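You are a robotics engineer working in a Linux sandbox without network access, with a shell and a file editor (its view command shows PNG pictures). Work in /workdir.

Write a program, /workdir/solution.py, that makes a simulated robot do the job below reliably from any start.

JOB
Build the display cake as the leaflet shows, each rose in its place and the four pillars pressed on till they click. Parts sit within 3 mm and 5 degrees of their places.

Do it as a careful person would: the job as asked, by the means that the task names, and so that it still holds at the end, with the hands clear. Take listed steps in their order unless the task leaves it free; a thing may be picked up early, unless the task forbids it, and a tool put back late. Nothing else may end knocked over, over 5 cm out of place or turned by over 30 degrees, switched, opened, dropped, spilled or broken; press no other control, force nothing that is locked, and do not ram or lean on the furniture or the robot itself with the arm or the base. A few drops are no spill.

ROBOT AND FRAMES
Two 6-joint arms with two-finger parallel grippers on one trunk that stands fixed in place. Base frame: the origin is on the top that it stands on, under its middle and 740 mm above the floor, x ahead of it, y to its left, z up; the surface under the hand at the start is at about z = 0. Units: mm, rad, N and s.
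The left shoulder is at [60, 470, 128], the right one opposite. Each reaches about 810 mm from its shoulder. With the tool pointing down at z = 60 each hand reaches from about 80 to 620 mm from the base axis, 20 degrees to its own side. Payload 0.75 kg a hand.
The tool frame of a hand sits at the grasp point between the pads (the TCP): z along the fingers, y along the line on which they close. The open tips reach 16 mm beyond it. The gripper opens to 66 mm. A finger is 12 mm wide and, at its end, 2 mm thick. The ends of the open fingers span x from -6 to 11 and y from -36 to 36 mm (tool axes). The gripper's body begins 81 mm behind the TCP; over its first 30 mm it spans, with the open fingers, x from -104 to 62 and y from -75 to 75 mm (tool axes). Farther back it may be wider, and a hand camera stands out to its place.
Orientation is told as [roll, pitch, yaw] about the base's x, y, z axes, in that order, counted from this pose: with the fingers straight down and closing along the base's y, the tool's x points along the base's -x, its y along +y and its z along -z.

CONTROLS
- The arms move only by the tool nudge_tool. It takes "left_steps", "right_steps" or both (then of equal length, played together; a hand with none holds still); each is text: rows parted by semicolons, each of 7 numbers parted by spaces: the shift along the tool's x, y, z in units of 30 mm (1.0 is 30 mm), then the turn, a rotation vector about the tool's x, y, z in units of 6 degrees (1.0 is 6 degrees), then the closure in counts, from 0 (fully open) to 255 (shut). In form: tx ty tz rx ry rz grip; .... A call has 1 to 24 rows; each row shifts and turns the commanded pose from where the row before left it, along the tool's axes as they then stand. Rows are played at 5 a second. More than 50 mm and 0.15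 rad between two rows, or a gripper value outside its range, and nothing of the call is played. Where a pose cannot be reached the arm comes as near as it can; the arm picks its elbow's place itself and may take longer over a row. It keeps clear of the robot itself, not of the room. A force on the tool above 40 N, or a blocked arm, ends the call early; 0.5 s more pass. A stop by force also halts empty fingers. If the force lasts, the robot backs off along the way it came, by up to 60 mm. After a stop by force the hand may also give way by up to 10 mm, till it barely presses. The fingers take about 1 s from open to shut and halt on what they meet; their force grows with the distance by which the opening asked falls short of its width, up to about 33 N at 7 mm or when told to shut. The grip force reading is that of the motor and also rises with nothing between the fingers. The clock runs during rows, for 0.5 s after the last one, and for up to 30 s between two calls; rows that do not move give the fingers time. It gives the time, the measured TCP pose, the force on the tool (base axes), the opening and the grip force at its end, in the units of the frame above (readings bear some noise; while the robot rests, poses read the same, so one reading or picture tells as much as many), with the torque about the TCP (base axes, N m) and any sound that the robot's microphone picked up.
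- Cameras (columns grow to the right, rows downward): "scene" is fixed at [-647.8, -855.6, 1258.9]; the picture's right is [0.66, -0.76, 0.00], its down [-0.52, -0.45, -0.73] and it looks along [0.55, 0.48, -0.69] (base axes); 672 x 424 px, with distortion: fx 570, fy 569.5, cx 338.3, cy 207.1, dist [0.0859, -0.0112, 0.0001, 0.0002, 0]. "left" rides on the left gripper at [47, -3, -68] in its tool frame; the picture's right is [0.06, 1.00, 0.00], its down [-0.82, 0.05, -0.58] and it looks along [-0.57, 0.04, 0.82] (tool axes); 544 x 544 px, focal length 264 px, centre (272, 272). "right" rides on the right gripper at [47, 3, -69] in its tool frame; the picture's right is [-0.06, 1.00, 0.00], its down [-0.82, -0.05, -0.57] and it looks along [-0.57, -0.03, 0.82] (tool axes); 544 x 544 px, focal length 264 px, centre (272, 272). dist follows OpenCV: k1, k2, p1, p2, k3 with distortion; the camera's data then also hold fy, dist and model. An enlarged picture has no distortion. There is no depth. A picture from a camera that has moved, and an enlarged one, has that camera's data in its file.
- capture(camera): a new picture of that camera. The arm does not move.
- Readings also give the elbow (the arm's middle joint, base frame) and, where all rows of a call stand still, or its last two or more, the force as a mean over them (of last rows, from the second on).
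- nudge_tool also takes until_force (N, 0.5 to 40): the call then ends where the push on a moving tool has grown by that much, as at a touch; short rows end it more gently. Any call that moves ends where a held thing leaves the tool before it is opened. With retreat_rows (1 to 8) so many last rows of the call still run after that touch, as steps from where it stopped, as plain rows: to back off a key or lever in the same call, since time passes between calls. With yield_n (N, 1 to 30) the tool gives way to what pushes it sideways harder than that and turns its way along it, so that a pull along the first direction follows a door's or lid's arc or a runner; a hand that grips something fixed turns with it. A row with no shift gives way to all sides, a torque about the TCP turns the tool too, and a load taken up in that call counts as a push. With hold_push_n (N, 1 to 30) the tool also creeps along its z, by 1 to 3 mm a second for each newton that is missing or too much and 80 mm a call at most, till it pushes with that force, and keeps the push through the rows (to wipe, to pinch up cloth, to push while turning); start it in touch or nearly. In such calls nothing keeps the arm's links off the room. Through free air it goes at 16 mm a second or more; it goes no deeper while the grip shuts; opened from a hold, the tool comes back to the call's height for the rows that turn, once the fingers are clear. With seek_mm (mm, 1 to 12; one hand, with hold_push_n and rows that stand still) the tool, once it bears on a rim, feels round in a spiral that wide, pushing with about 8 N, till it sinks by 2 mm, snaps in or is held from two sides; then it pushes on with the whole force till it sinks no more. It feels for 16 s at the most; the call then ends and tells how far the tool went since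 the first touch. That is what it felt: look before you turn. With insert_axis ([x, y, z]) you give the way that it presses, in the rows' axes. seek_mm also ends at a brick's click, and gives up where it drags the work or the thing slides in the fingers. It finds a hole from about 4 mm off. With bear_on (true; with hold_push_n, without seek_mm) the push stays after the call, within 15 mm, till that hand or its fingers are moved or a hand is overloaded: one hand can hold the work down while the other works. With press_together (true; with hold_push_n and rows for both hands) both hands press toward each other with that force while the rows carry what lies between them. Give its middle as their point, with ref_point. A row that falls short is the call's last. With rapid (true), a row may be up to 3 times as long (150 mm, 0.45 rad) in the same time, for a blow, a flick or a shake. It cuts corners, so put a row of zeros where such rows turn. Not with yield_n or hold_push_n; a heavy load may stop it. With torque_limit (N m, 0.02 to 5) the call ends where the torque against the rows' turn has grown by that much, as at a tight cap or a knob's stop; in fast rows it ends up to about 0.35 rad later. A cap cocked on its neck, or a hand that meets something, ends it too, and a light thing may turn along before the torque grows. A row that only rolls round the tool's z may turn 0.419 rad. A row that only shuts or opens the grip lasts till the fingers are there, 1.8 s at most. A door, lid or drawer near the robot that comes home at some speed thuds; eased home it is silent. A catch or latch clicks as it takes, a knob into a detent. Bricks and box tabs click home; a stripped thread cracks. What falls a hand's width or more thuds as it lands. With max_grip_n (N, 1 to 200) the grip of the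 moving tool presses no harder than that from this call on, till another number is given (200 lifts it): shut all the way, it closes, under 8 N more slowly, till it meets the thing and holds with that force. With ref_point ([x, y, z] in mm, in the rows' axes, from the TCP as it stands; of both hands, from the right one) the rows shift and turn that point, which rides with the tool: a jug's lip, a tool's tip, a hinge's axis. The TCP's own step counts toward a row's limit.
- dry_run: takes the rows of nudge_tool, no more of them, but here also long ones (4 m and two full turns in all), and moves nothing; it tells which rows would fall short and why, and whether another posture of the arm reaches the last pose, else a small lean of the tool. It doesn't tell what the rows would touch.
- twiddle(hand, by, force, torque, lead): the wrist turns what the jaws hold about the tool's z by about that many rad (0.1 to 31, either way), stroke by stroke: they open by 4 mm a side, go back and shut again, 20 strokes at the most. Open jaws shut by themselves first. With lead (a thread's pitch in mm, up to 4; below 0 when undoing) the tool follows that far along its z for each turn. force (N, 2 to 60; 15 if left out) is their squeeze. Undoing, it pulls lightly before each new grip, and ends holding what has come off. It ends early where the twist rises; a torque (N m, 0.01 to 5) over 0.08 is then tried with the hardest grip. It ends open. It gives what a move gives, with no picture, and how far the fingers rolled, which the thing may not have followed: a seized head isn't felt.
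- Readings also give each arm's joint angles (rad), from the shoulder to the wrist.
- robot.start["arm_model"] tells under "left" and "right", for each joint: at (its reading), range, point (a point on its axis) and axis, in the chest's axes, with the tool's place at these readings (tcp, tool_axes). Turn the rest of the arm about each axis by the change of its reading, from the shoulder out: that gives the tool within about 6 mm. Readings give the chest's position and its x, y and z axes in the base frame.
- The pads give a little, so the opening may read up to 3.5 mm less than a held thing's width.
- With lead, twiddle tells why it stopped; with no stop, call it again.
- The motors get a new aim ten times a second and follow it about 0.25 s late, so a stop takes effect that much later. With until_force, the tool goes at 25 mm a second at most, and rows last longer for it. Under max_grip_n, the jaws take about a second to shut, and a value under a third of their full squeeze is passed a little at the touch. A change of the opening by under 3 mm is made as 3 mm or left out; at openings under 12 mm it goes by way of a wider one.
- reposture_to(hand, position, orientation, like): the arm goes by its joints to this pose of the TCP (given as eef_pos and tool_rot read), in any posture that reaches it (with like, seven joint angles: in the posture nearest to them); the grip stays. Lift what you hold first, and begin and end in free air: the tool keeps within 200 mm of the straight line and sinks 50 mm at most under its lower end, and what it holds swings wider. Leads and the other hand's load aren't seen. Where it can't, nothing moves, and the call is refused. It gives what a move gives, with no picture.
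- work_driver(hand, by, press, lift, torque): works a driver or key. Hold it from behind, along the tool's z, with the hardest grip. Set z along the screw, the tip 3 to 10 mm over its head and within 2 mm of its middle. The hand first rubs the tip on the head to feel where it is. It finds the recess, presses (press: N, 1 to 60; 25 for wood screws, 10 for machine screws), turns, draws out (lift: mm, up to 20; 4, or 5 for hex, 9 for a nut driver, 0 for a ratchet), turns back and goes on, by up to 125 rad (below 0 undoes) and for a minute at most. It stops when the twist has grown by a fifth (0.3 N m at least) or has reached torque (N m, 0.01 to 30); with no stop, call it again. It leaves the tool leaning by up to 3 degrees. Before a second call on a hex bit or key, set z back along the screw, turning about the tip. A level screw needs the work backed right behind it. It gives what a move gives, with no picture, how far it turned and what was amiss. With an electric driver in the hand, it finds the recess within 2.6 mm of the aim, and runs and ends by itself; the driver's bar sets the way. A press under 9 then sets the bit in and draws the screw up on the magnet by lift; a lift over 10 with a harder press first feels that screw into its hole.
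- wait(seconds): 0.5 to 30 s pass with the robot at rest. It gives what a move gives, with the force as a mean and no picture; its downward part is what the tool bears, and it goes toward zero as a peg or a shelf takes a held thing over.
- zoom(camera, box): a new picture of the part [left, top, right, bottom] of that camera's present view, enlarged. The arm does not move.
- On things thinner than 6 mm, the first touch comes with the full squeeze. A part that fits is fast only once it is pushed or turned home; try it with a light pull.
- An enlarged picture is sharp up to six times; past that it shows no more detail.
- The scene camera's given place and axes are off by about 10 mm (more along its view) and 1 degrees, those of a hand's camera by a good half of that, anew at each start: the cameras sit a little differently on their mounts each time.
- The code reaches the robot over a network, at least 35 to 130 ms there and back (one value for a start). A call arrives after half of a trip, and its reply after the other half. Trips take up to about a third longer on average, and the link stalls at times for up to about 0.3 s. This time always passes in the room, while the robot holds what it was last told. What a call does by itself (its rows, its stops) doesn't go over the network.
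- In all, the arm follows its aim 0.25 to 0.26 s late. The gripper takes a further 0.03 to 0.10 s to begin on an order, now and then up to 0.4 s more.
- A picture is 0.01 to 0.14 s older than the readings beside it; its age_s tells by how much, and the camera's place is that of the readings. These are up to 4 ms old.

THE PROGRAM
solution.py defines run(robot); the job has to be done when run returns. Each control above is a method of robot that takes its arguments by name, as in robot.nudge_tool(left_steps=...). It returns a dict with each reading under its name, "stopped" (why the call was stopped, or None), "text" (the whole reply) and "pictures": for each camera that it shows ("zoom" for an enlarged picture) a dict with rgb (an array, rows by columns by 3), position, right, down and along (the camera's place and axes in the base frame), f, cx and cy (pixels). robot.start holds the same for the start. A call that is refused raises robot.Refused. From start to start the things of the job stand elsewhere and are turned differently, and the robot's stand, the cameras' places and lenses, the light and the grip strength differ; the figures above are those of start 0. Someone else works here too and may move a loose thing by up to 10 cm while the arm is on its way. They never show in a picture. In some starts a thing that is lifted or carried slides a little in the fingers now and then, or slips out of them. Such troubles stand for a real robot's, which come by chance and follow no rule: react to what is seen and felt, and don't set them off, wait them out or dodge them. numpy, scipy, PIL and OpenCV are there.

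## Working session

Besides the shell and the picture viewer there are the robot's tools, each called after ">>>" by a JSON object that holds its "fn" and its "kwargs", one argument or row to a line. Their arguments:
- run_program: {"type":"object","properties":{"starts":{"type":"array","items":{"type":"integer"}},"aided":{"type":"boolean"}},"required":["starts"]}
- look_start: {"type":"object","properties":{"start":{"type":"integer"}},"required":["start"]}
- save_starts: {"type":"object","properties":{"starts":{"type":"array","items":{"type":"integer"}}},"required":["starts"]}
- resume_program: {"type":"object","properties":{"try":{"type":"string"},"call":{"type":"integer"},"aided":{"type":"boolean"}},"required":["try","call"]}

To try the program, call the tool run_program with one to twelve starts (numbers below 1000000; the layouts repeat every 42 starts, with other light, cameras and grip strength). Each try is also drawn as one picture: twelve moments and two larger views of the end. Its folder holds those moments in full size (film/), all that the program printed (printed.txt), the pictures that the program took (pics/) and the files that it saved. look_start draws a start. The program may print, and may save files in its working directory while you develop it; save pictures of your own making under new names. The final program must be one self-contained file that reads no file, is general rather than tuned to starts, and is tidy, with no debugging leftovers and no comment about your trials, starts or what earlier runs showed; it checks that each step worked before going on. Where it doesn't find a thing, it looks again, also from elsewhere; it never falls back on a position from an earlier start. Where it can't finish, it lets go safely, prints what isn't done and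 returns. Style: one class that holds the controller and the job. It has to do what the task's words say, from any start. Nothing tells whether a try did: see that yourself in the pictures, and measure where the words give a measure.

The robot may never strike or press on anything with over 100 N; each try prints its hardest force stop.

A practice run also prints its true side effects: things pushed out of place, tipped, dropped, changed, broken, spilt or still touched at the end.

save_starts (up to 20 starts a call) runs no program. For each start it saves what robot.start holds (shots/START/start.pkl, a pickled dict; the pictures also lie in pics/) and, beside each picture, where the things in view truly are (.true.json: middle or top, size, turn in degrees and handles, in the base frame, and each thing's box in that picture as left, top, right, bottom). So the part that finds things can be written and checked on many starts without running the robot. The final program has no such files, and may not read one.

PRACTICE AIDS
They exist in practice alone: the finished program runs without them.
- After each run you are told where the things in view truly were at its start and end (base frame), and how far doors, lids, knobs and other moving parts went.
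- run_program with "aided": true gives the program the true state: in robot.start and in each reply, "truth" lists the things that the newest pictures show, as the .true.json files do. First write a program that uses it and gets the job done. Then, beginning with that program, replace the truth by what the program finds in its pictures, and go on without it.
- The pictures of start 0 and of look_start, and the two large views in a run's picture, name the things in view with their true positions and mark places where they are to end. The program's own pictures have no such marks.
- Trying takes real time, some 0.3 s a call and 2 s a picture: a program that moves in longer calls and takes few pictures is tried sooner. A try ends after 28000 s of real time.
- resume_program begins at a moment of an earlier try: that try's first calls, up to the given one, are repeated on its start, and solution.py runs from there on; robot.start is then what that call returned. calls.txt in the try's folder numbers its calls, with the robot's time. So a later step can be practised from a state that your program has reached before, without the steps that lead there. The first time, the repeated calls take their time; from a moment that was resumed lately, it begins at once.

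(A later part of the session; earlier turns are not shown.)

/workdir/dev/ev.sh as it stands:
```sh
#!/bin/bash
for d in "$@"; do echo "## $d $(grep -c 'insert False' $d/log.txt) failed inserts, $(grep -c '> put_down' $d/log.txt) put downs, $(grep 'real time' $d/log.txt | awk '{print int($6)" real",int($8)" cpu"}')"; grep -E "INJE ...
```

>>> {"fn": "run_program", "kwargs": {
  "starts": [20,21,22,23,24,25,26,27,28,29,57]
}}

```text
start 20: the program ran to its end; ended at 5349 s after 2048 calls; force stops 0; side effects: none; picture: runs/029_start20/film.png
truly, at the start (base frame, mm): bottom tier middle [300.0, 0.0, 49.0], turned -90.0 degrees; red paste rose middle [493.0, 279.0, 18.0], turned 162.0 degrees; pink paste rose middle [113.0, 146.0, 18.0], turned 50.0 degrees; yellow paste rose middle [95.0, 256.0, 18.0], turned 89.0 degrees; white paste rose middle [280.0, 264.0, 26.0], turned -90.0 degrees; upper plate middle [343.0, -217.0, 17.0], turned -93.0 degrees; top tier middle [381.0, 218.0, 24.0], turned -98.0 degrees; heart topper middle [578.0, 211.0, 31.0], turned 160.0 degrees; cake pillar middle [207.0, -212.0, 11.0], turned 75.0 degrees; cake pillar middle [120.0, -293.0, 11.0], turned 15.0 degrees; cake pillar middle [300.0, -402.0, 11.0], turned -69.0 degrees; cake pillar middle [368.0, -389.0, 11.0], turned 65.0 degrees; flower block middle [280.0, 299.0, 12.0], turned -90.0 degrees; display cake leaflet middle [569.0, -271.0, 133.0], turned -91.0 degrees
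truly, at the end (base frame, mm): bottom tier middle [300.0, 0.0, 49.0], turned -90.0 degrees; red paste rose middle [299.0, 0.0, 92.0], turned 119.0 degrees; pink paste rose middle [232.0, 54.0, 84.0], turned 151.0 degrees; yellow paste rose middle [213.0, 0.0, 84.0], turned 76.0 degrees; white paste rose middle [283.0, 262.0, 26.0], turned -86.0 degrees; upper plate middle [343.0, -217.0, 17.0], turned -93.0 degrees; top tier middle [381.0, 218.0, 24.0], turned -98.0 degrees; heart topper middle [578.0, 211.0, 31.0], turned 160.0 degrees; cake pillar middle [120.0, -293.0, 11.0], turned 15.0 degrees; cake pillar middle [300.0, -402.0, 11.0], turned -69.0 degrees; cake pillar middle [368.0, -389.0, 11.0], turned 65.0 degrees; flower block middle [282.0, 298.0, 12.0], turned -90.0 degrees; display cake leaflet middle [569.0, -271.0, 133.0], turned -91.0 degrees
Not done: fitting the white rose, and the steps after it.

start 21: the program ran to its end; ended at 1226 s after 934 calls; force stops 0; side effects: none; picture: runs/029_start21/film.png
truly, at the start (base frame, mm): bottom tier middle [327.0, -2.0, 49.0], turned -88.0 degrees; red paste rose middle [371.0, 388.0, 23.0], turned 44.0 degrees; pink paste rose middle [231.0, 222.0, 18.0], turned -71.0 degrees; white paste rose middle [230.0, 316.0, 18.0], turned -155.0 degrees; upper plate middle [430.0, -346.0, 17.0], turned -77.0 degrees; top tier middle [586.0, 194.0, 24.0], turned 152.0 degrees; heart topper middle [156.0, 259.0, 31.0], turned 24.0 degrees; cake pillar middle [144.0, -213.0, 11.0], turned -61.0 degrees; cake pillar middle [309.0, -351.0, 11.0], turned -98.0 degrees; cake pillar middle [136.0, -114.0, 11.0], turned 39.0 degrees; cake pillar middle [96.0, -296.0, 11.0], turned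 31.0 degrees; flower block middle [320.0, 275.0, 12.0], turned -90.0 degrees; display cake leaflet middle [624.0, -240.0, 133.0], turned -90.0 degrees
truly, at the end (base frame, mm): bottom tier middle [324.0, -7.0, 49.0], turned -89.0 degrees; red paste rose middle [324.0, -6.0, 92.0], turned 155.0 degrees; pink paste rose middle [255.0, 45.0, 84.0], turned 0.0 degrees; yellow paste rose middle [237.0, -9.0, 84.0], turned -24.0 degrees; white paste rose middle [258.0, -63.0, 84.0], turned -149.0 degrees; upper plate middle [324.0, -8.0, 170.0], turned 1.0 degrees; top tier middle [324.0, -8.0, 189.0], turned 92.0 degrees; heart topper middle [324.0, -7.0, 232.0], turned 90.0 degrees; cake pillar middle [361.0, -42.0, 124.0], turned -90.0 degrees; cake pillar middle [287.0, 28.0, 124.0], turned -74.0 degrees; cake pillar middle [289.0, -44.0, 124.0], turned -108.0 degrees; flower block middle [319.0, 275.0, 12.0], turned -89.0 degrees; display cake leaflet middle [624.0, -240.0, 133.0], turned -90.0 degrees
The cake is built.

start 22: the program ran to its end; ended at 1403 s after 1014 calls; force stops 0; side effects: none; picture: runs/029_start22/film.png
truly, at the start (base frame, mm): bottom tier middle [304.0, -46.0, 49.0], turned -86.0 degrees; red paste rose middle [545.0, 73.0, 18.0], turned -62.0 degrees; pink paste rose middle [257.0, 360.0, 18.0], turned 63.0 degrees; yellow paste rose middle [119.0, 112.0, 18.0], turned 14.0 degrees; white paste rose middle [481.0, -13.0, 18.0], turned 2.0 degrees; upper plate middle [337.0, -277.0, 17.0], turned -8.0 degrees; top tier middle [524.0, 201.0, 24.0], turned -17.0 degrees; heart topper middle [410.0, 261.0, 31.0], turned 14.0 degrees; cake pillar middle [149.0, -298.0, 11.0], turned -113.0 degrees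; cake pillar middle [220.0, -367.0, 11.0], turned 15.0 degrees; cake pillar middle [399.0, -410.0, 11.0], turned -149.0 degrees; cake pillar middle [216.0, -477.0, 11.0], turned 83.0 degrees; flower block middle [320.0, 225.0, 12.0], turned -90.0 degrees; display cake leaflet middle [583.0, -271.0, 133.0], turned -88.0 degrees
truly, at the end (base frame, mm): bottom tier middle [302.0, -50.0, 49.0], turned -87.0 degrees; red paste rose middle [302.0, -50.0, 92.0], turned -158.0 degrees; pink paste rose middle [231.0, 0.0, 84.0], turned 159.0 degrees; yellow paste rose middle [216.0, -54.0, 84.0], turned 20.0 degrees; white paste rose middle [237.0, -107.0, 84.0], turned -1.0 degrees; upper plate middle [302.0, -50.0, 170.0], turned 93.0 degrees; top tier middle [302.0, -50.0, 189.0], turned -40.0 degrees; heart topper middle [302.0, -50.0, 232.0], turned 93.0 degrees; cake pillar middle [268.0, -88.0, 124.0], turned -113.0 degrees; cake pillar middle [264.0, -16.0, 124.0], turned -50.0 degrees; cake pillar middle [340.0, -84.0, 124.0], turned -122.0 degrees; display cake leaflet middle [583.0, -271.0, 133.0], turned -88.0 degrees; flower block middle [320.0, 225.0, 12.0], turned -90.0 degrees
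The cake is built.

start 23: the program ran to its end; ended at 1272 s after 938 calls; force stops 0; side effects: none; picture: runs/029_start23/film.png
truly, at the start (base frame, mm): bottom tier middle [347.0, -44.0, 49.0], turned -85.0 degrees; pink paste rose middle [193.0, 184.0, 18.0], turned -172.0 degrees; yellow paste rose middle [223.0, 268.0, 18.0], turned 43.0 degrees; white paste rose middle [116.0, 278.0, 18.0], turned -156.0 degrees; upper plate middle [425.0, -265.0, 17.0], turned -90.0 degrees; top tier middle [534.0, 262.0, 24.0], turned -97.0 degrees; heart topper middle [526.0, 74.0, 31.0], turned -83.0 degrees; cake pillar middle [338.0, -448.0, 11.0], turned -22.0 degrees; cake pillar middle [212.0, -277.0, 11.0], turned 72.0 degrees; cake pillar middle [309.0, -261.0, 11.0], turned 134.0 degrees; cake pillar middle [120.0, -233.0, 11.0], turned -97.0 degrees; flower block middle [320.0, 225.0, 12.0], turned -90.0 degrees; display cake leaflet middle [611.0, -337.0, 133.0], turned -90.0 degrees
truly, at the end (base frame, mm): bottom tier middle [345.0, -48.0, 49.0], turned -86.0 degrees; red paste rose middle [345.0, -48.0, 92.0], turned -25.0 degrees; pink paste rose middle [273.0, 1.0, 84.0], turned -87.0 degrees; yellow paste rose middle [259.0, -54.0, 84.0], turned 33.0 degrees; white paste rose middle [281.0, -106.0, 84.0], turned -83.0 degrees; upper plate middle [346.0, -48.0, 170.0], turned -86.0 degrees; top tier middle [346.0, -48.0, 189.0], turned -152.0 degrees; heart topper middle [346.0, -48.0, 232.0], turned -86.0 degrees; cake pillar middle [384.0, -81.0, 124.0], turned -41.0 degrees; cake pillar middle [306.0, -15.0, 124.0], turned -75.0 degrees; cake pillar middle [312.0, -86.0, 124.0], turned -82.0 degrees; display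 cake leaflet middle [611.0, -337.0, 133.0], turned -90.0 degrees; flower block middle [320.0, 225.0, 12.0], turned -90.0 degrees
The cake is built.

start 24: the program ran to its end; ended at 2713 s after 1713 calls; force stops 0; side effects: none; picture: runs/029_start24/film.png
truly, at the start (base frame, mm): bottom tier middle [300.0, 0.0, 49.0], turned -90.0 degrees; red paste rose middle [390.0, 426.0, 22.0], turned 21.0 degrees; pink paste rose middle [481.0, 320.0, 18.0], turned 72.0 degrees; yellow paste rose middle [196.0, 175.0, 18.0], turned 160.0 degrees; white paste rose middle [270.0, 240.0, 26.0], turned -90.0 degrees; upper plate middle [373.0, -228.0, 17.0], turned -94.0 degrees; top tier middle [421.0, 200.0, 24.0], turned -97.0 degrees; heart topper middle [347.0, 370.0, 31.0], turned -76.0 degrees; cake pillar middle [82.0, -69.0, 11.0], turned -103.0 degrees; cake pillar middle [113.0, -192.0, 11.0], turned -136.0 degrees; cake pillar middle [231.0, -344.0, 11.0], turned 161.0 degrees; flower block middle [270.0, 275.0, 12.0], turned -90.0 degrees; display cake leaflet middle [564.0, -179.0, 133.0], turned -88.0 degrees
truly, at the end (base frame, mm): bottom tier middle [230.0, -7.0, 49.0], turned -89.0 degrees; red paste rose middle [230.0, -7.0, 92.0], turned 38.0 degrees; pink paste rose middle [162.0, 45.0, 84.0], turned -138.0 degrees; yellow paste rose middle [144.0, -8.0, 84.0], turned 66.0 degrees; white paste rose middle [163.0, -61.0, 84.0], turned 109.0 degrees; upper plate middle [230.0, -7.0, 170.0], turned 1.0 degrees; top tier middle [231.0, -8.0, 189.0], turned -155.0 degrees; heart topper middle [231.0, -7.0, 232.0], turned 92.0 degrees; cake pillar middle [195.0, -43.0, 124.0], turned -65.0 degrees; cake pillar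 middle [267.0, -42.0, 124.0], turned -4.0 degrees; cake pillar middle [266.0, 30.0, 124.0], turned -29.0 degrees; cake pillar middle [194.0, 29.0, 124.0], turned -51.0 degrees; flower block middle [270.0, 275.0, 12.0], turned -90.0 degrees; display cake leaflet middle [564.0, -179.0, 133.0], turned -88.0 degrees
The cake is built.

start 25: the program ran to its end; ended at 1386 s after 1062 calls; force stops 0; side effects: none; picture: runs/029_start25/film.png
truly, at the start (base frame, mm): bottom tier middle [300.0, 0.0, 49.0], turned -90.0 degrees; red paste rose middle [143.0, 143.0, 18.0], turned 22.0 degrees; pink paste rose middle [468.0, 249.0, 18.0], turned 2.0 degrees; yellow paste rose middle [350.0, 285.0, 18.0], turned -96.0 degrees; white paste rose middle [406.0, 356.0, 18.0], turned 159.0 degrees; upper plate middle [340.0, -412.0, 17.0], turned 162.0 degrees; top tier middle [569.0, 115.0, 24.0], turned 99.0 degrees; heart topper middle [366.0, 435.0, 31.0], turned -113.0 degrees; cake pillar middle [373.0, -233.0, 11.0], turned -142.0 degrees; cake pillar middle [65.0, -260.0, 11.0], turned -176.0 degrees; cake pillar middle [89.0, -136.0, 11.0], turned -141.0 degrees; cake pillar middle [256.0, -206.0, 11.0], turned 153.0 degrees; display cake leaflet middle [574.0, -240.0, 133.0], turned -90.0 degrees; flower block middle [270.0, 275.0, 12.0], turned -90.0 degrees
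truly, at the end (base frame, mm): bottom tier middle [298.0, -4.0, 49.0], turned -90.0 degrees; red paste rose middle [298.0, -5.0, 92.0], turned 34.0 degrees; pink paste rose middle [230.0, 49.0, 84.0], turned -123.0 degrees; yellow paste rose middle [211.0, -4.0, 84.0], turned 133.0 degrees; white paste rose middle [230.0, -57.0, 84.0], turned -1.0 degrees; upper plate middle [298.0, -4.0, 170.0], turned 180.0 degrees; top tier middle [299.0, -4.0, 189.0], turned 64.0 degrees; heart topper middle [299.0, -3.0, 232.0], turned 89.0 degrees; cake pillar middle [262.0, -40.0, 124.0], turned -95.0 degrees; cake pillar middle [262.0, 32.0, 124.0], turned -93.0 degrees; cake pillar middle [334.0, -40.0, 124.0], turned -87.0 degrees; cake pillar middle [334.0, 32.0, 124.0], turned -49.0 degrees; flower block middle [270.0, 275.0, 12.0], turned -90.0 degrees; display cake leaflet middle [574.0, -240.0, 133.0], turned -90.0 degrees
The cake is built.

start 26: the program ran to its end; ended at 1265 s after 959 calls; force stops 0; side effects: none; picture: runs/029_start26/film.png
truly, at the start (base frame, mm): bottom tier middle [300.0, 0.0, 49.0], turned -90.0 degrees; red paste rose middle [164.0, 254.0, 18.0], turned 91.0 degrees; pink paste rose middle [526.0, 196.0, 18.0], turned 60.0 degrees; yellow paste rose middle [471.0, 322.0, 18.0], turned 49.0 degrees; white paste rose middle [214.0, 416.0, 18.0], turned 37.0 degrees; upper plate middle [375.0, -215.0, 17.0], turned -90.0 degrees; top tier middle [400.0, 201.0, 24.0], turned -87.0 degrees; heart topper middle [361.0, 312.0, 31.0], turned -1.0 degrees; cake pillar middle [267.0, -269.0, 11.0], turned -96.0 degrees; cake pillar middle [297.0, -369.0, 11.0], turned -27.0 degrees; cake pillar middle [264.0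, -166.0, 11.0], turned 164.0 degrees; cake pillar middle [163.0, -232.0, 11.0], turned -75.0 degrees; flower block middle [270.0, 275.0, 12.0], turned -90.0 degrees; display cake leaflet middle [559.0, -312.0, 133.0], turned -91.0 degrees
truly, at the end (base frame, mm): bottom tier middle [297.0, -7.0, 49.0], turned -90.0 degrees; red paste rose middle [298.0, -7.0, 92.0], turned 27.0 degrees; pink paste rose middle [229.0, 46.0, 84.0], turned 38.0 degrees; yellow paste rose middle [211.0, -6.0, 84.0], turned -107.0 degrees; white paste rose middle [229.0, -60.0, 84.0], turned 141.0 degrees; upper plate middle [297.0, -8.0, 170.0], turned -90.0 degrees; top tier middle [297.0, -7.0, 189.0], turned -90.0 degrees; heart topper middle [297.0, -7.0, 232.0], turned -91.0 degrees; cake pillar middle [262.0, 29.0, 124.0], turned -73.0 degrees; cake pillar middle [334.0, 28.0, 124.0], turned -90.0 degrees; cake pillar middle [261.0, -43.0, 124.0], turned -106.0 degrees; cake pillar middle [333.0, -44.0, 124.0], turned -89.0 degrees; display cake leaflet middle [559.0, -312.0, 133.0], turned -91.0 degrees; flower block middle [270.0, 275.0, 12.0], turned -90.0 degrees
The cake is built.

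start 27: the program ran to its end; ended at 1446 s after 1195 calls; force stops 0; side effects: none; picture: runs/029_start27/film.png
truly, at the start (base frame, mm): bottom tier middle [350.0, -50.0, 49.0], turned -90.0 degrees; red paste rose middle [253.0, 391.0, 18.0], turned -104.0 degrees; pink paste rose middle [592.0, 127.0, 18.0], turned 141.0 degrees; yellow paste rose middle [542.0, 358.0, 18.0], turned -87.0 degrees; white paste rose middle [571.0, -23.0, 18.0], turned -59.0 degrees; upper plate middle [416.0, -420.0, 17.0], turned -84.0 degrees; top tier middle [424.0, 172.0, 24.0], turned -98.0 degrees; heart topper middle [600.0, 244.0, 31.0], turned 89.0 degrees; cake pillar middle [478.0, -288.0, 11.0], turned -84.0 degrees; cake pillar middle [390.0, -252.0, 11.0], turned -168.0 degrees; cake pillar middle [122.0, -114.0, 11.0], turned 124.0 degrees; cake pillar middle [223.0, -347.0, 11.0], turned 79.0 degrees; flower block middle [320.0, 225.0, 12.0], turned -90.0 degrees; display cake leaflet middle [617.0, -311.0, 133.0], turned -87.0 degrees
truly, at the end (base frame, mm): bottom tier middle [349.0, -54.0, 49.0], turned -90.0 degrees; red paste rose middle [349.0, -54.0, 92.0], turned -46.0 degrees; pink paste rose middle [281.0, 0.0, 84.0], turned 90.0 degrees; yellow paste rose middle [262.0, -53.0, 84.0], turned -149.0 degrees; white paste rose middle [281.0, -107.0, 84.0], turned -24.0 degrees; upper plate middle [348.0, -53.0, 170.0], turned -90.0 degrees; top tier middle [348.0, -52.0, 189.0], turned -155.0 degrees; heart topper middle [348.0, -52.0, 232.0], turned 89.0 degrees; cake pillar middle [384.0, -90.0, 124.0], turned -86.0 degrees; cake pillar middle [313.0, -17.0, 124.0], turned -93.0 degrees; cake pillar middle [312.0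, -89.0, 124.0], turned -109.0 degrees; flower block middle [320.0, 225.0, 12.0], turned -90.0 degrees; display cake leaflet middle [617.0, -311.0, 133.0], turned -87.0 degrees
The cake is built.

start 28: the program ran to its end; ended at 1375 s after 1027 calls; force stops 0; side effects: none; picture: runs/029_start28/film.png
truly, at the start (base frame, mm): bottom tier middle [361.0, 12.0, 49.0], turned -12.0 degrees; red paste rose middle [464.0, 350.0, 18.0], turned 39.0 degrees; pink paste rose middle [525.0, 325.0, 18.0], turned 179.0 degrees; yellow paste rose middle [397.0, 486.0, 18.0], turned 23.0 degrees; white paste rose middle [159.0, 123.0, 18.0], turned -8.0 degrees; upper plate middle [431.0, -217.0, 17.0], turned 180.0 degrees; top tier middle [437.0, 257.0, 24.0], turned -98.0 degrees; heart topper middle [113.0, 260.0, 31.0], turned -73.0 degrees; cake pillar middle [157.0, -250.0, 11.0], turned -85.0 degrees; cake pillar middle [283.0, -242.0, 11.0], turned -100.0 degrees; cake pillar middle [256.0, -370.0, 11.0], turned 158.0 degrees; cake pillar middle [397.0, -325.0, 11.0], turned -170.0 degrees; flower block middle [320.0, 325.0, 12.0], turned -90.0 degrees; display cake leaflet middle [631.0, -187.0, 133.0], turned -91.0 degrees
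truly, at the end (base frame, mm): bottom tier middle [360.0, 9.0, 49.0], turned -12.0 degrees; red paste rose middle [360.0, 9.0, 92.0], turned 33.0 degrees; pink paste rose middle [293.0, -47.0, 84.0], turned 84.0 degrees; yellow paste rose middle [341.0, -76.0, 84.0], turned -45.0 degrees; white paste rose middle [397.0, -70.0, 84.0], turned -30.0 degrees; upper plate middle [359.0, 9.0, 170.0], turned 167.0 degrees; top tier middle [359.0, 10.0, 189.0], turned -98.0 degrees; heart topper middle [358.0, 10.0, 232.0], turned -13.0 degrees; cake pillar middle [387.0, -34.0, 124.0], turned -82.0 degrees; cake pillar middle [402.0, 36.0, 124.0], turned -101.0 degrees; cake pillar middle [317.0, -19.0, 124.0], turned -123.0 degrees; cake pillar middle [332.0, 51.0, 124.0], turned -84.0 degrees; flower block middle [320.0, 325.0, 12.0], turned -90.0 degrees
The cake is built.

start 29: the program ran to its end; ended at 1147 s after 923 calls; force stops 0; side effects: none; picture: runs/029_start29/film.png
truly, at the start (base frame, mm): bottom tier middle [317.0, 7.0, 49.0], turned -87.0 degrees; red paste rose middle [371.0, 407.0, 18.0], turned 157.0 degrees; pink paste rose middle [140.0, 145.0, 18.0], turned -43.0 degrees; yellow paste rose middle [543.0, 79.0, 18.0], turned -96.0 degrees; white paste rose middle [351.0, 481.0, 18.0], turned 63.0 degrees; upper plate middle [365.0, -225.0, 17.0], turned -76.0 degrees; top tier middle [568.0, 240.0, 24.0], turned 42.0 degrees; heart topper middle [388.0, 248.0, 31.0], turned -138.0 degrees; cake pillar middle [96.0, -122.0, 11.0], turned -25.0 degrees; cake pillar middle [80.0, -277.0, 11.0], turned -13.0 degrees; cake pillar middle [233.0, -440.0, 11.0], turned 40.0 degrees; cake pillar middle [221.0, -232.0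, 11.0], turned 115.0 degrees; flower block middle [270.0, 275.0, 12.0], turned -90.0 degrees; display cake leaflet middle [572.0, -254.0, 133.0], turned -87.0 degrees
truly, at the end (base frame, mm): bottom tier middle [315.0, 3.0, 49.0], turned -87.0 degrees; red paste rose middle [315.0, 4.0, 92.0], turned 33.0 degrees; pink paste rose middle [244.0, 53.0, 84.0], turned 7.0 degrees; yellow paste rose middle [229.0, -1.0, 84.0], turned 127.0 degrees; white paste rose middle [250.0, -53.0, 84.0], turned -116.0 degrees; upper plate middle [316.0, 3.0, 170.0], turned 3.0 degrees; top tier middle [316.0, 3.0, 189.0], turned 57.0 degrees; heart topper middle [316.0, 3.0, 232.0], turned 93.0 degrees; cake pillar middle [353.0, -31.0, 124.0], turned -29.0 degrees; cake pillar middle [277.0, 37.0, 124.0], turned -70.0 degrees; cake pillar middle [281.0, -35.0, 124.0], turned -84.0 degrees; flower block middle [270.0, 275.0, 12.0], turned -90.0 degrees; display cake leaflet middle [572.0, -254.0, 133.0], turned -87.0 degrees
The cake is built.

start 57: the program ran to its end; ended at 1435 s after 1121 calls; force stops 0; side effects: none; picture: runs/029_start57/film.png
truly, at the start (base frame, mm): bottom tier middle [250.0, 50.0, 49.0], turned -90.0 degrees; red paste rose middle [476.0, 250.0, 18.0], turned -100.0 degrees; pink paste rose middle [299.0, 409.0, 18.0], turned -32.0 degrees; yellow paste rose middle [524.0, 270.0, 18.0], turned -77.0 degrees; white paste rose middle [324.0, 484.0, 18.0], turned 75.0 degrees; upper plate middle [307.0, -191.0, 17.0], turned -123.0 degrees; top tier middle [322.0, 247.0, 24.0], turned -89.0 degrees; heart topper middle [85.0, 312.0, 31.0], turned 48.0 degrees; cake pillar middle [99.0, -256.0, 11.0], turned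 118.0 degrees; cake pillar middle [340.0, -394.0, 11.0], turned 36.0 degrees; cake pillar middle [33.0, -144.0, 11.0], turned -161.0 degrees; cake pillar middle [201.0, -393.0, 11.0], turned -82.0 degrees; flower block middle [220.0, 325.0, 12.0], turned -90.0 degrees; display cake leaflet middle [516.0, -244.0, 133.0], turned -91.0 degrees
truly, at the end (base frame, mm): bottom tier middle [249.0, 44.0, 49.0], turned -90.0 degrees; red paste rose middle [249.0, 44.0, 92.0], turned 61.0 degrees; pink paste rose middle [181.0, 98.0, 84.0], turned 49.0 degrees; yellow paste rose middle [162.0, 45.0, 84.0], turned 121.0 degrees; white paste rose middle [181.0, -9.0, 84.0], turned -156.0 degrees; upper plate middle [248.0, 44.0, 170.0], turned -90.0 degrees; top tier middle [248.0, 44.0, 189.0], turned -120.0 degrees; heart topper middle [249.0, 44.0, 232.0], turned 90.0 degrees; cake pillar middle [284.0, 8.0, 124.0], turned -48.0 degrees; cake pillar middle [213.0, 80.0, 124.0], turned -53.0 degrees; cake pillar middle [212.0, 8.0, 124.0], turned -92.0 degrees; cake pillar middle [285.0, 80.0, 124.0], turned -69.0 degrees; display cake leaflet middle [516.0, -244.0, 133.0], turned -91.0 degrees; flower block middle [220.0, 325.0, 12.0], turned -90.0 degrees
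The cake is built.
```

```bash
cd /workdir && wc -l src/*.py && dev/ev.sh runs/029_* 2>&1 | head -150
```

```text
  154 src/a_geometry.py
  205 src/b_shapes.py
  181 src/c_vision.py
  261 src/d_finding.py
  374 src/e_motion.py
  145 src/f_survey.py
  461 src/g_handling.py
   81 src/h_job.py
    3 src/z_run.py
 1865 total
## runs/029_start20 0 failed inserts, 1 put downs, 5962 real 2980 cpu
[78 160 v23] prepare True misfit 41.02886725004569
[124 269 v36]   lost white rose [ 38.2 161.7   0. ] tilt 0.0 az 0 head 0.0
[135 296 v39] spot_near white rose 2 3 [] 5s
[135 296 v39] inspect None (9s cpu)
[160 368 v46] spot_near white rose 2 3 [] 5s
[160 368 v46] inspect None (12s cpu)
[169 402 v49] spot_near white rose 2 3 [] 5s
[169 402 v49] inspect None (7s cpu)
[182 441 v52] spot_near white rose 2 3 [] 5s
[182 441 v52] inspect None (10s cpu)
[207 514 v59] spot_near white rose 2 3 [] 6s
[207 514 v59] inspect None (11s cpu)
[220 554 v63] inspect None (6s cpu)
[225 570 v64] inspect None 
[230 582 v65] spot_near white rose 1 3 [] 2s
[230 582 v65] inspect None 
[236 598 v66] inspect None 
[241 610 v67] inspect None 
[246 622 v68] inspect None 
[254 638 v70] spot_near white rose 0 3 [] 0s
[254 638 v70] inspect None 
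[263 665 v73] spot_near white rose 2 3 [] 6s
[263 665 v73] inspect None (10s cpu)
[267 679 v74] spot_near white rose 1 3 [] 2s
[267 679 v74] inspect None 
[277 705 v77] spot_near white rose 2 3 [] 5s
[277 705 v77] inspect None (10s cpu)
[286 731 v80] inspect None 
[531 1048 v135] spot_near white rose 2 3 [] 5s
[531 1048 v135] inspect None (11s cpu)
[537 1066 v137] spot_near white rose 2 3 [('[282.5 263.6   8. ] tilt 4.6 az 171 head 134.2', np.float64(0.89)), ('[280.3 263.4   8.4] tilt 0.8 az 102 
[537 1066 v137] inspect None (8s cpu)
[543 1083 v139] spot_near white rose 2 3 [] 4s
[543 1083 v139] inspect None (7s cpu)
[552 1109 v142] spot_near white rose 2 3 [] 5s
[552 1109 v142] inspect None (6s cpu)
[561 1138 v145] spot_near white rose 2 3 [] 4s
[561 1138 v145] inspect None (12s cpu)
[571 1169 v148] spot_near white rose 2 3 [] 5s
[571 1169 v148] inspect None (7s cpu)
[580 1196 v151] spot_near white rose 2 3 [] 4s
[580 1196 v151] inspect None (6s cpu)
[589 1221 v154] spot_near white rose 2 3 [] 4s
[589 1221 v154] inspect None (6s cpu)
[599 1247 v157] inspect None (6s cpu)
[604 1264 v158] inspect None 
[608 1275 v159] inspect None (5s cpu)
[613 1290 v160] inspect None 
[618 1304 v161] spot_near white rose 1 3 [] 2s
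[618 1304 v161] inspect None 
[633 1337 v166] spot_near white rose 2 3 [] 5s
[633 1337 v166] inspect None (8s cpu)
[646 1371 v170] spot_near white rose 2 3 [] 5s
[646 1371 v170] inspect None (10s cpu)
[659 1401 v174] spot_near white rose 4 38 [('[ 358.2 -118.6   84. ] tilt 62.3 az 94 head 86.5', np.float64(0.62)), ('[ 358.8 -118.6   84.1] tilt 62.6 
[665 1440 v176] spot_near white rose 2 3 [('[308.4 -46.9 126.6] tilt 96.3 az -67 head 115.7', np.float64(0.57))] 4s
[665 1440 v176] inspect None 
[671 1452 v178] spot_near white rose 2 3 [('[287.7 -51.8 133.7] tilt 9.2 az -41 head 3.0', np.float64(0.62)), ('[286.5 -47.2 136.9] tilt 14.9 az -55 h
[671 1452 v178] inspect None 
[677 1465 v180] spot_near white rose 2 3 [] 5s
[677 1465 v180] inspect None 
[701 1518 v187] spot_near white rose 2 3 [] 4s
[701 1518 v187] inspect None (6s cpu)
[726 1581 v194] spot_near white rose 2 3 [] 5s
[726 1581 v194] inspect None (6s cpu)
[743 1626 v199] inspect None (6s cpu)
[749 1639 v201] inspect None 
[755 1651 v203] spot_near white rose 2 3 [] 4s
[755 1651 v203] inspect None (10s cpu)
[761 1669 v205] spot_near white rose 2 3 [] 4s
[767 1695 v207] spot_near white rose 2 3 [('[280.5 263.7   9.1] tilt 0.8 az -144 head -3.3', np.float64(0.62))] 4s
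[767 1695 v207] inspect None (6s cpu)
[773 1710 v209] spot_near white rose 2 3 [('[278.7 263.5   9.7] tilt 1.9 az 17 head -3.3', np.float64(0.81)), ('[279.6 263.1   9.3] tilt 1.5 az 74 hea
[779 1726 v211] spot_near white rose 2 3 [] 3s
[779 1726 v211] inspect None (6s cpu)
[791 1752 v215] spot_near white rose 2 3 [] 4s
[791 1752 v215] inspect None (9s cpu)
[804 1791 v219] spot_near white rose 2 3 [] 4s
[804 1791 v219] inspect None (9s cpu)
[816 1821 v223] spot_near white rose 2 3 [] 4s
[816 1821 v223] inspect None (7s cpu)
[828 1852 v227] spot_near white rose 2 3 [] 4s
[828 1852 v227] inspect None (9s cpu)
[840 1894 v231] spot_near white rose 2 3 [] 4s
[840 1894 v231] inspect None (8s cpu)
[850 1922 v234] spot_near white rose 2 3 [] 4s
[850 1922 v234] inspect None (7s cpu)
[859 1947 v237] spot_near white rose 2 3 [] 4s
[859 1947 v237] inspect None (7s cpu)
[870 1980 v240] spot_near white rose 2 3 [] 4s
[870 1980 v240] inspect None (10s cpu)
[883 2015 v244] inspect None 
[888 2029 v245] inspect None 
[893 2040 v246] inspect None 
[898 2053 v247] inspect None 
[899 2058 v247] spot_near white rose 0 3 [] 0s
[899 2058 v247] inspect None 
[908 2078 v250] spot_near white rose 2 3 [] 4s
[908 2078 v250] inspect None (10s cpu)
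[914 2097 v252] spot_near white rose 2 3 [] 5s
[914 2097 v252] inspect None (10s cpu)
[922 2128 v254] inspect None 
[927 2139 v255] inspect None 
[931 2153 v256] inspect None 
[935 2164 v257] inspect None 
[940 2176 v258] inspect None 
[946 2188 v259] inspect None 
[951 2200 v260] inspect None 
[955 2210 v261] inspect None 
[959 2220 v262] inspect None 
[959 2220 v262] spot_near white rose 0 3 [] 0s
[959 2220 v262] inspect None 
[973 2245 v266] spot_near white rose 4 38 [] 73s
[986 2292 v270] spot_near white rose 4 45 [] 85s
[999 2339 v274] spot_near white rose 4 13 [] 28s
[1012 2383 v278] spot_near white rose 4 9 [] 24s
[1021 2423 v281] spot_near white rose 2 3 [] 4s
[1021 2423 v281] inspect None (9s cpu)
[1030 2447 v284] spot_near white rose 2 3 [] 5s
[1030 2447 v284] inspect None (10s cpu)
[1045 2496 v289] spot_near white rose 2 3 [] 5s
[1045 2496 v289] inspect None (7s cpu)
[1060 2538 v294] spot_near white rose 2 3 [('[266.1 267.8   9.7] tilt 28.7 az -18 head -18.7', np.float64(0.58))] 4s
[1060 2538 v294] inspect None (6s cpu)
[1066 2554 v296] spot_near white rose 2 3 [] 4s
[1066 2554 v296] inspect None (7s cpu)
[1075 2578 v299] spot_near white rose 2 3 [] 5s
[1075 2578 v299] inspect None (7s cpu)
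[1084 2605 v302] spot_near white rose 2 3 [] 5s
[1084 2605 v302] inspect None (6s cpu)
[1093 2631 v305] spot_near white rose 2 3 [] 5s
[1093 2631 v305] inspect None (8s cpu)
[1111 2682 v311] spot_near white rose 2 3 [] 4s
[1111 2682 v311] inspect None (8s cpu)
[1121 2713 v314] spot_near white rose 2 3 [] 5s
[1121 2713 v314] inspect None (8s cpu)
[1128 2745 v316] inspect None 
[1129 2750 v316] spot_near white rose 0 3 [] 0s
[1129 2750 v316] inspect None 
[1142 2771 v320] spot_near white rose 4 38 [] 84s
[1155 2817 v324] spot_near white rose 4 45 [('[291.9 243.2  31.8] tilt 66.2 az 117 head 141.1', np.float64(0.56))] 93s
[1161 2857 v326] spot_near white rose 2 3 [('[273.8 263.4  22.1] tilt 4.4 az 72 head 10.3', np.float64(0.63)), ('[272.3 248.5  21.7] tilt 46.0 az 66 h
[1177 2887 v327] pick (False, 43.6, 0.0) 
[1183 2897 v329] spot_near white rose 2 3 [] 3s
[1183 2897 v329] inspect None 
[1198 2928 v334] spot_near white rose 2 3 [] 4s
[1198 2928 v334] inspect None (5s cpu)
[1207 2950 v337] spot_near white rose 2 3 [] 4s
[1207 2950 v337] inspect None (5s cpu)
```

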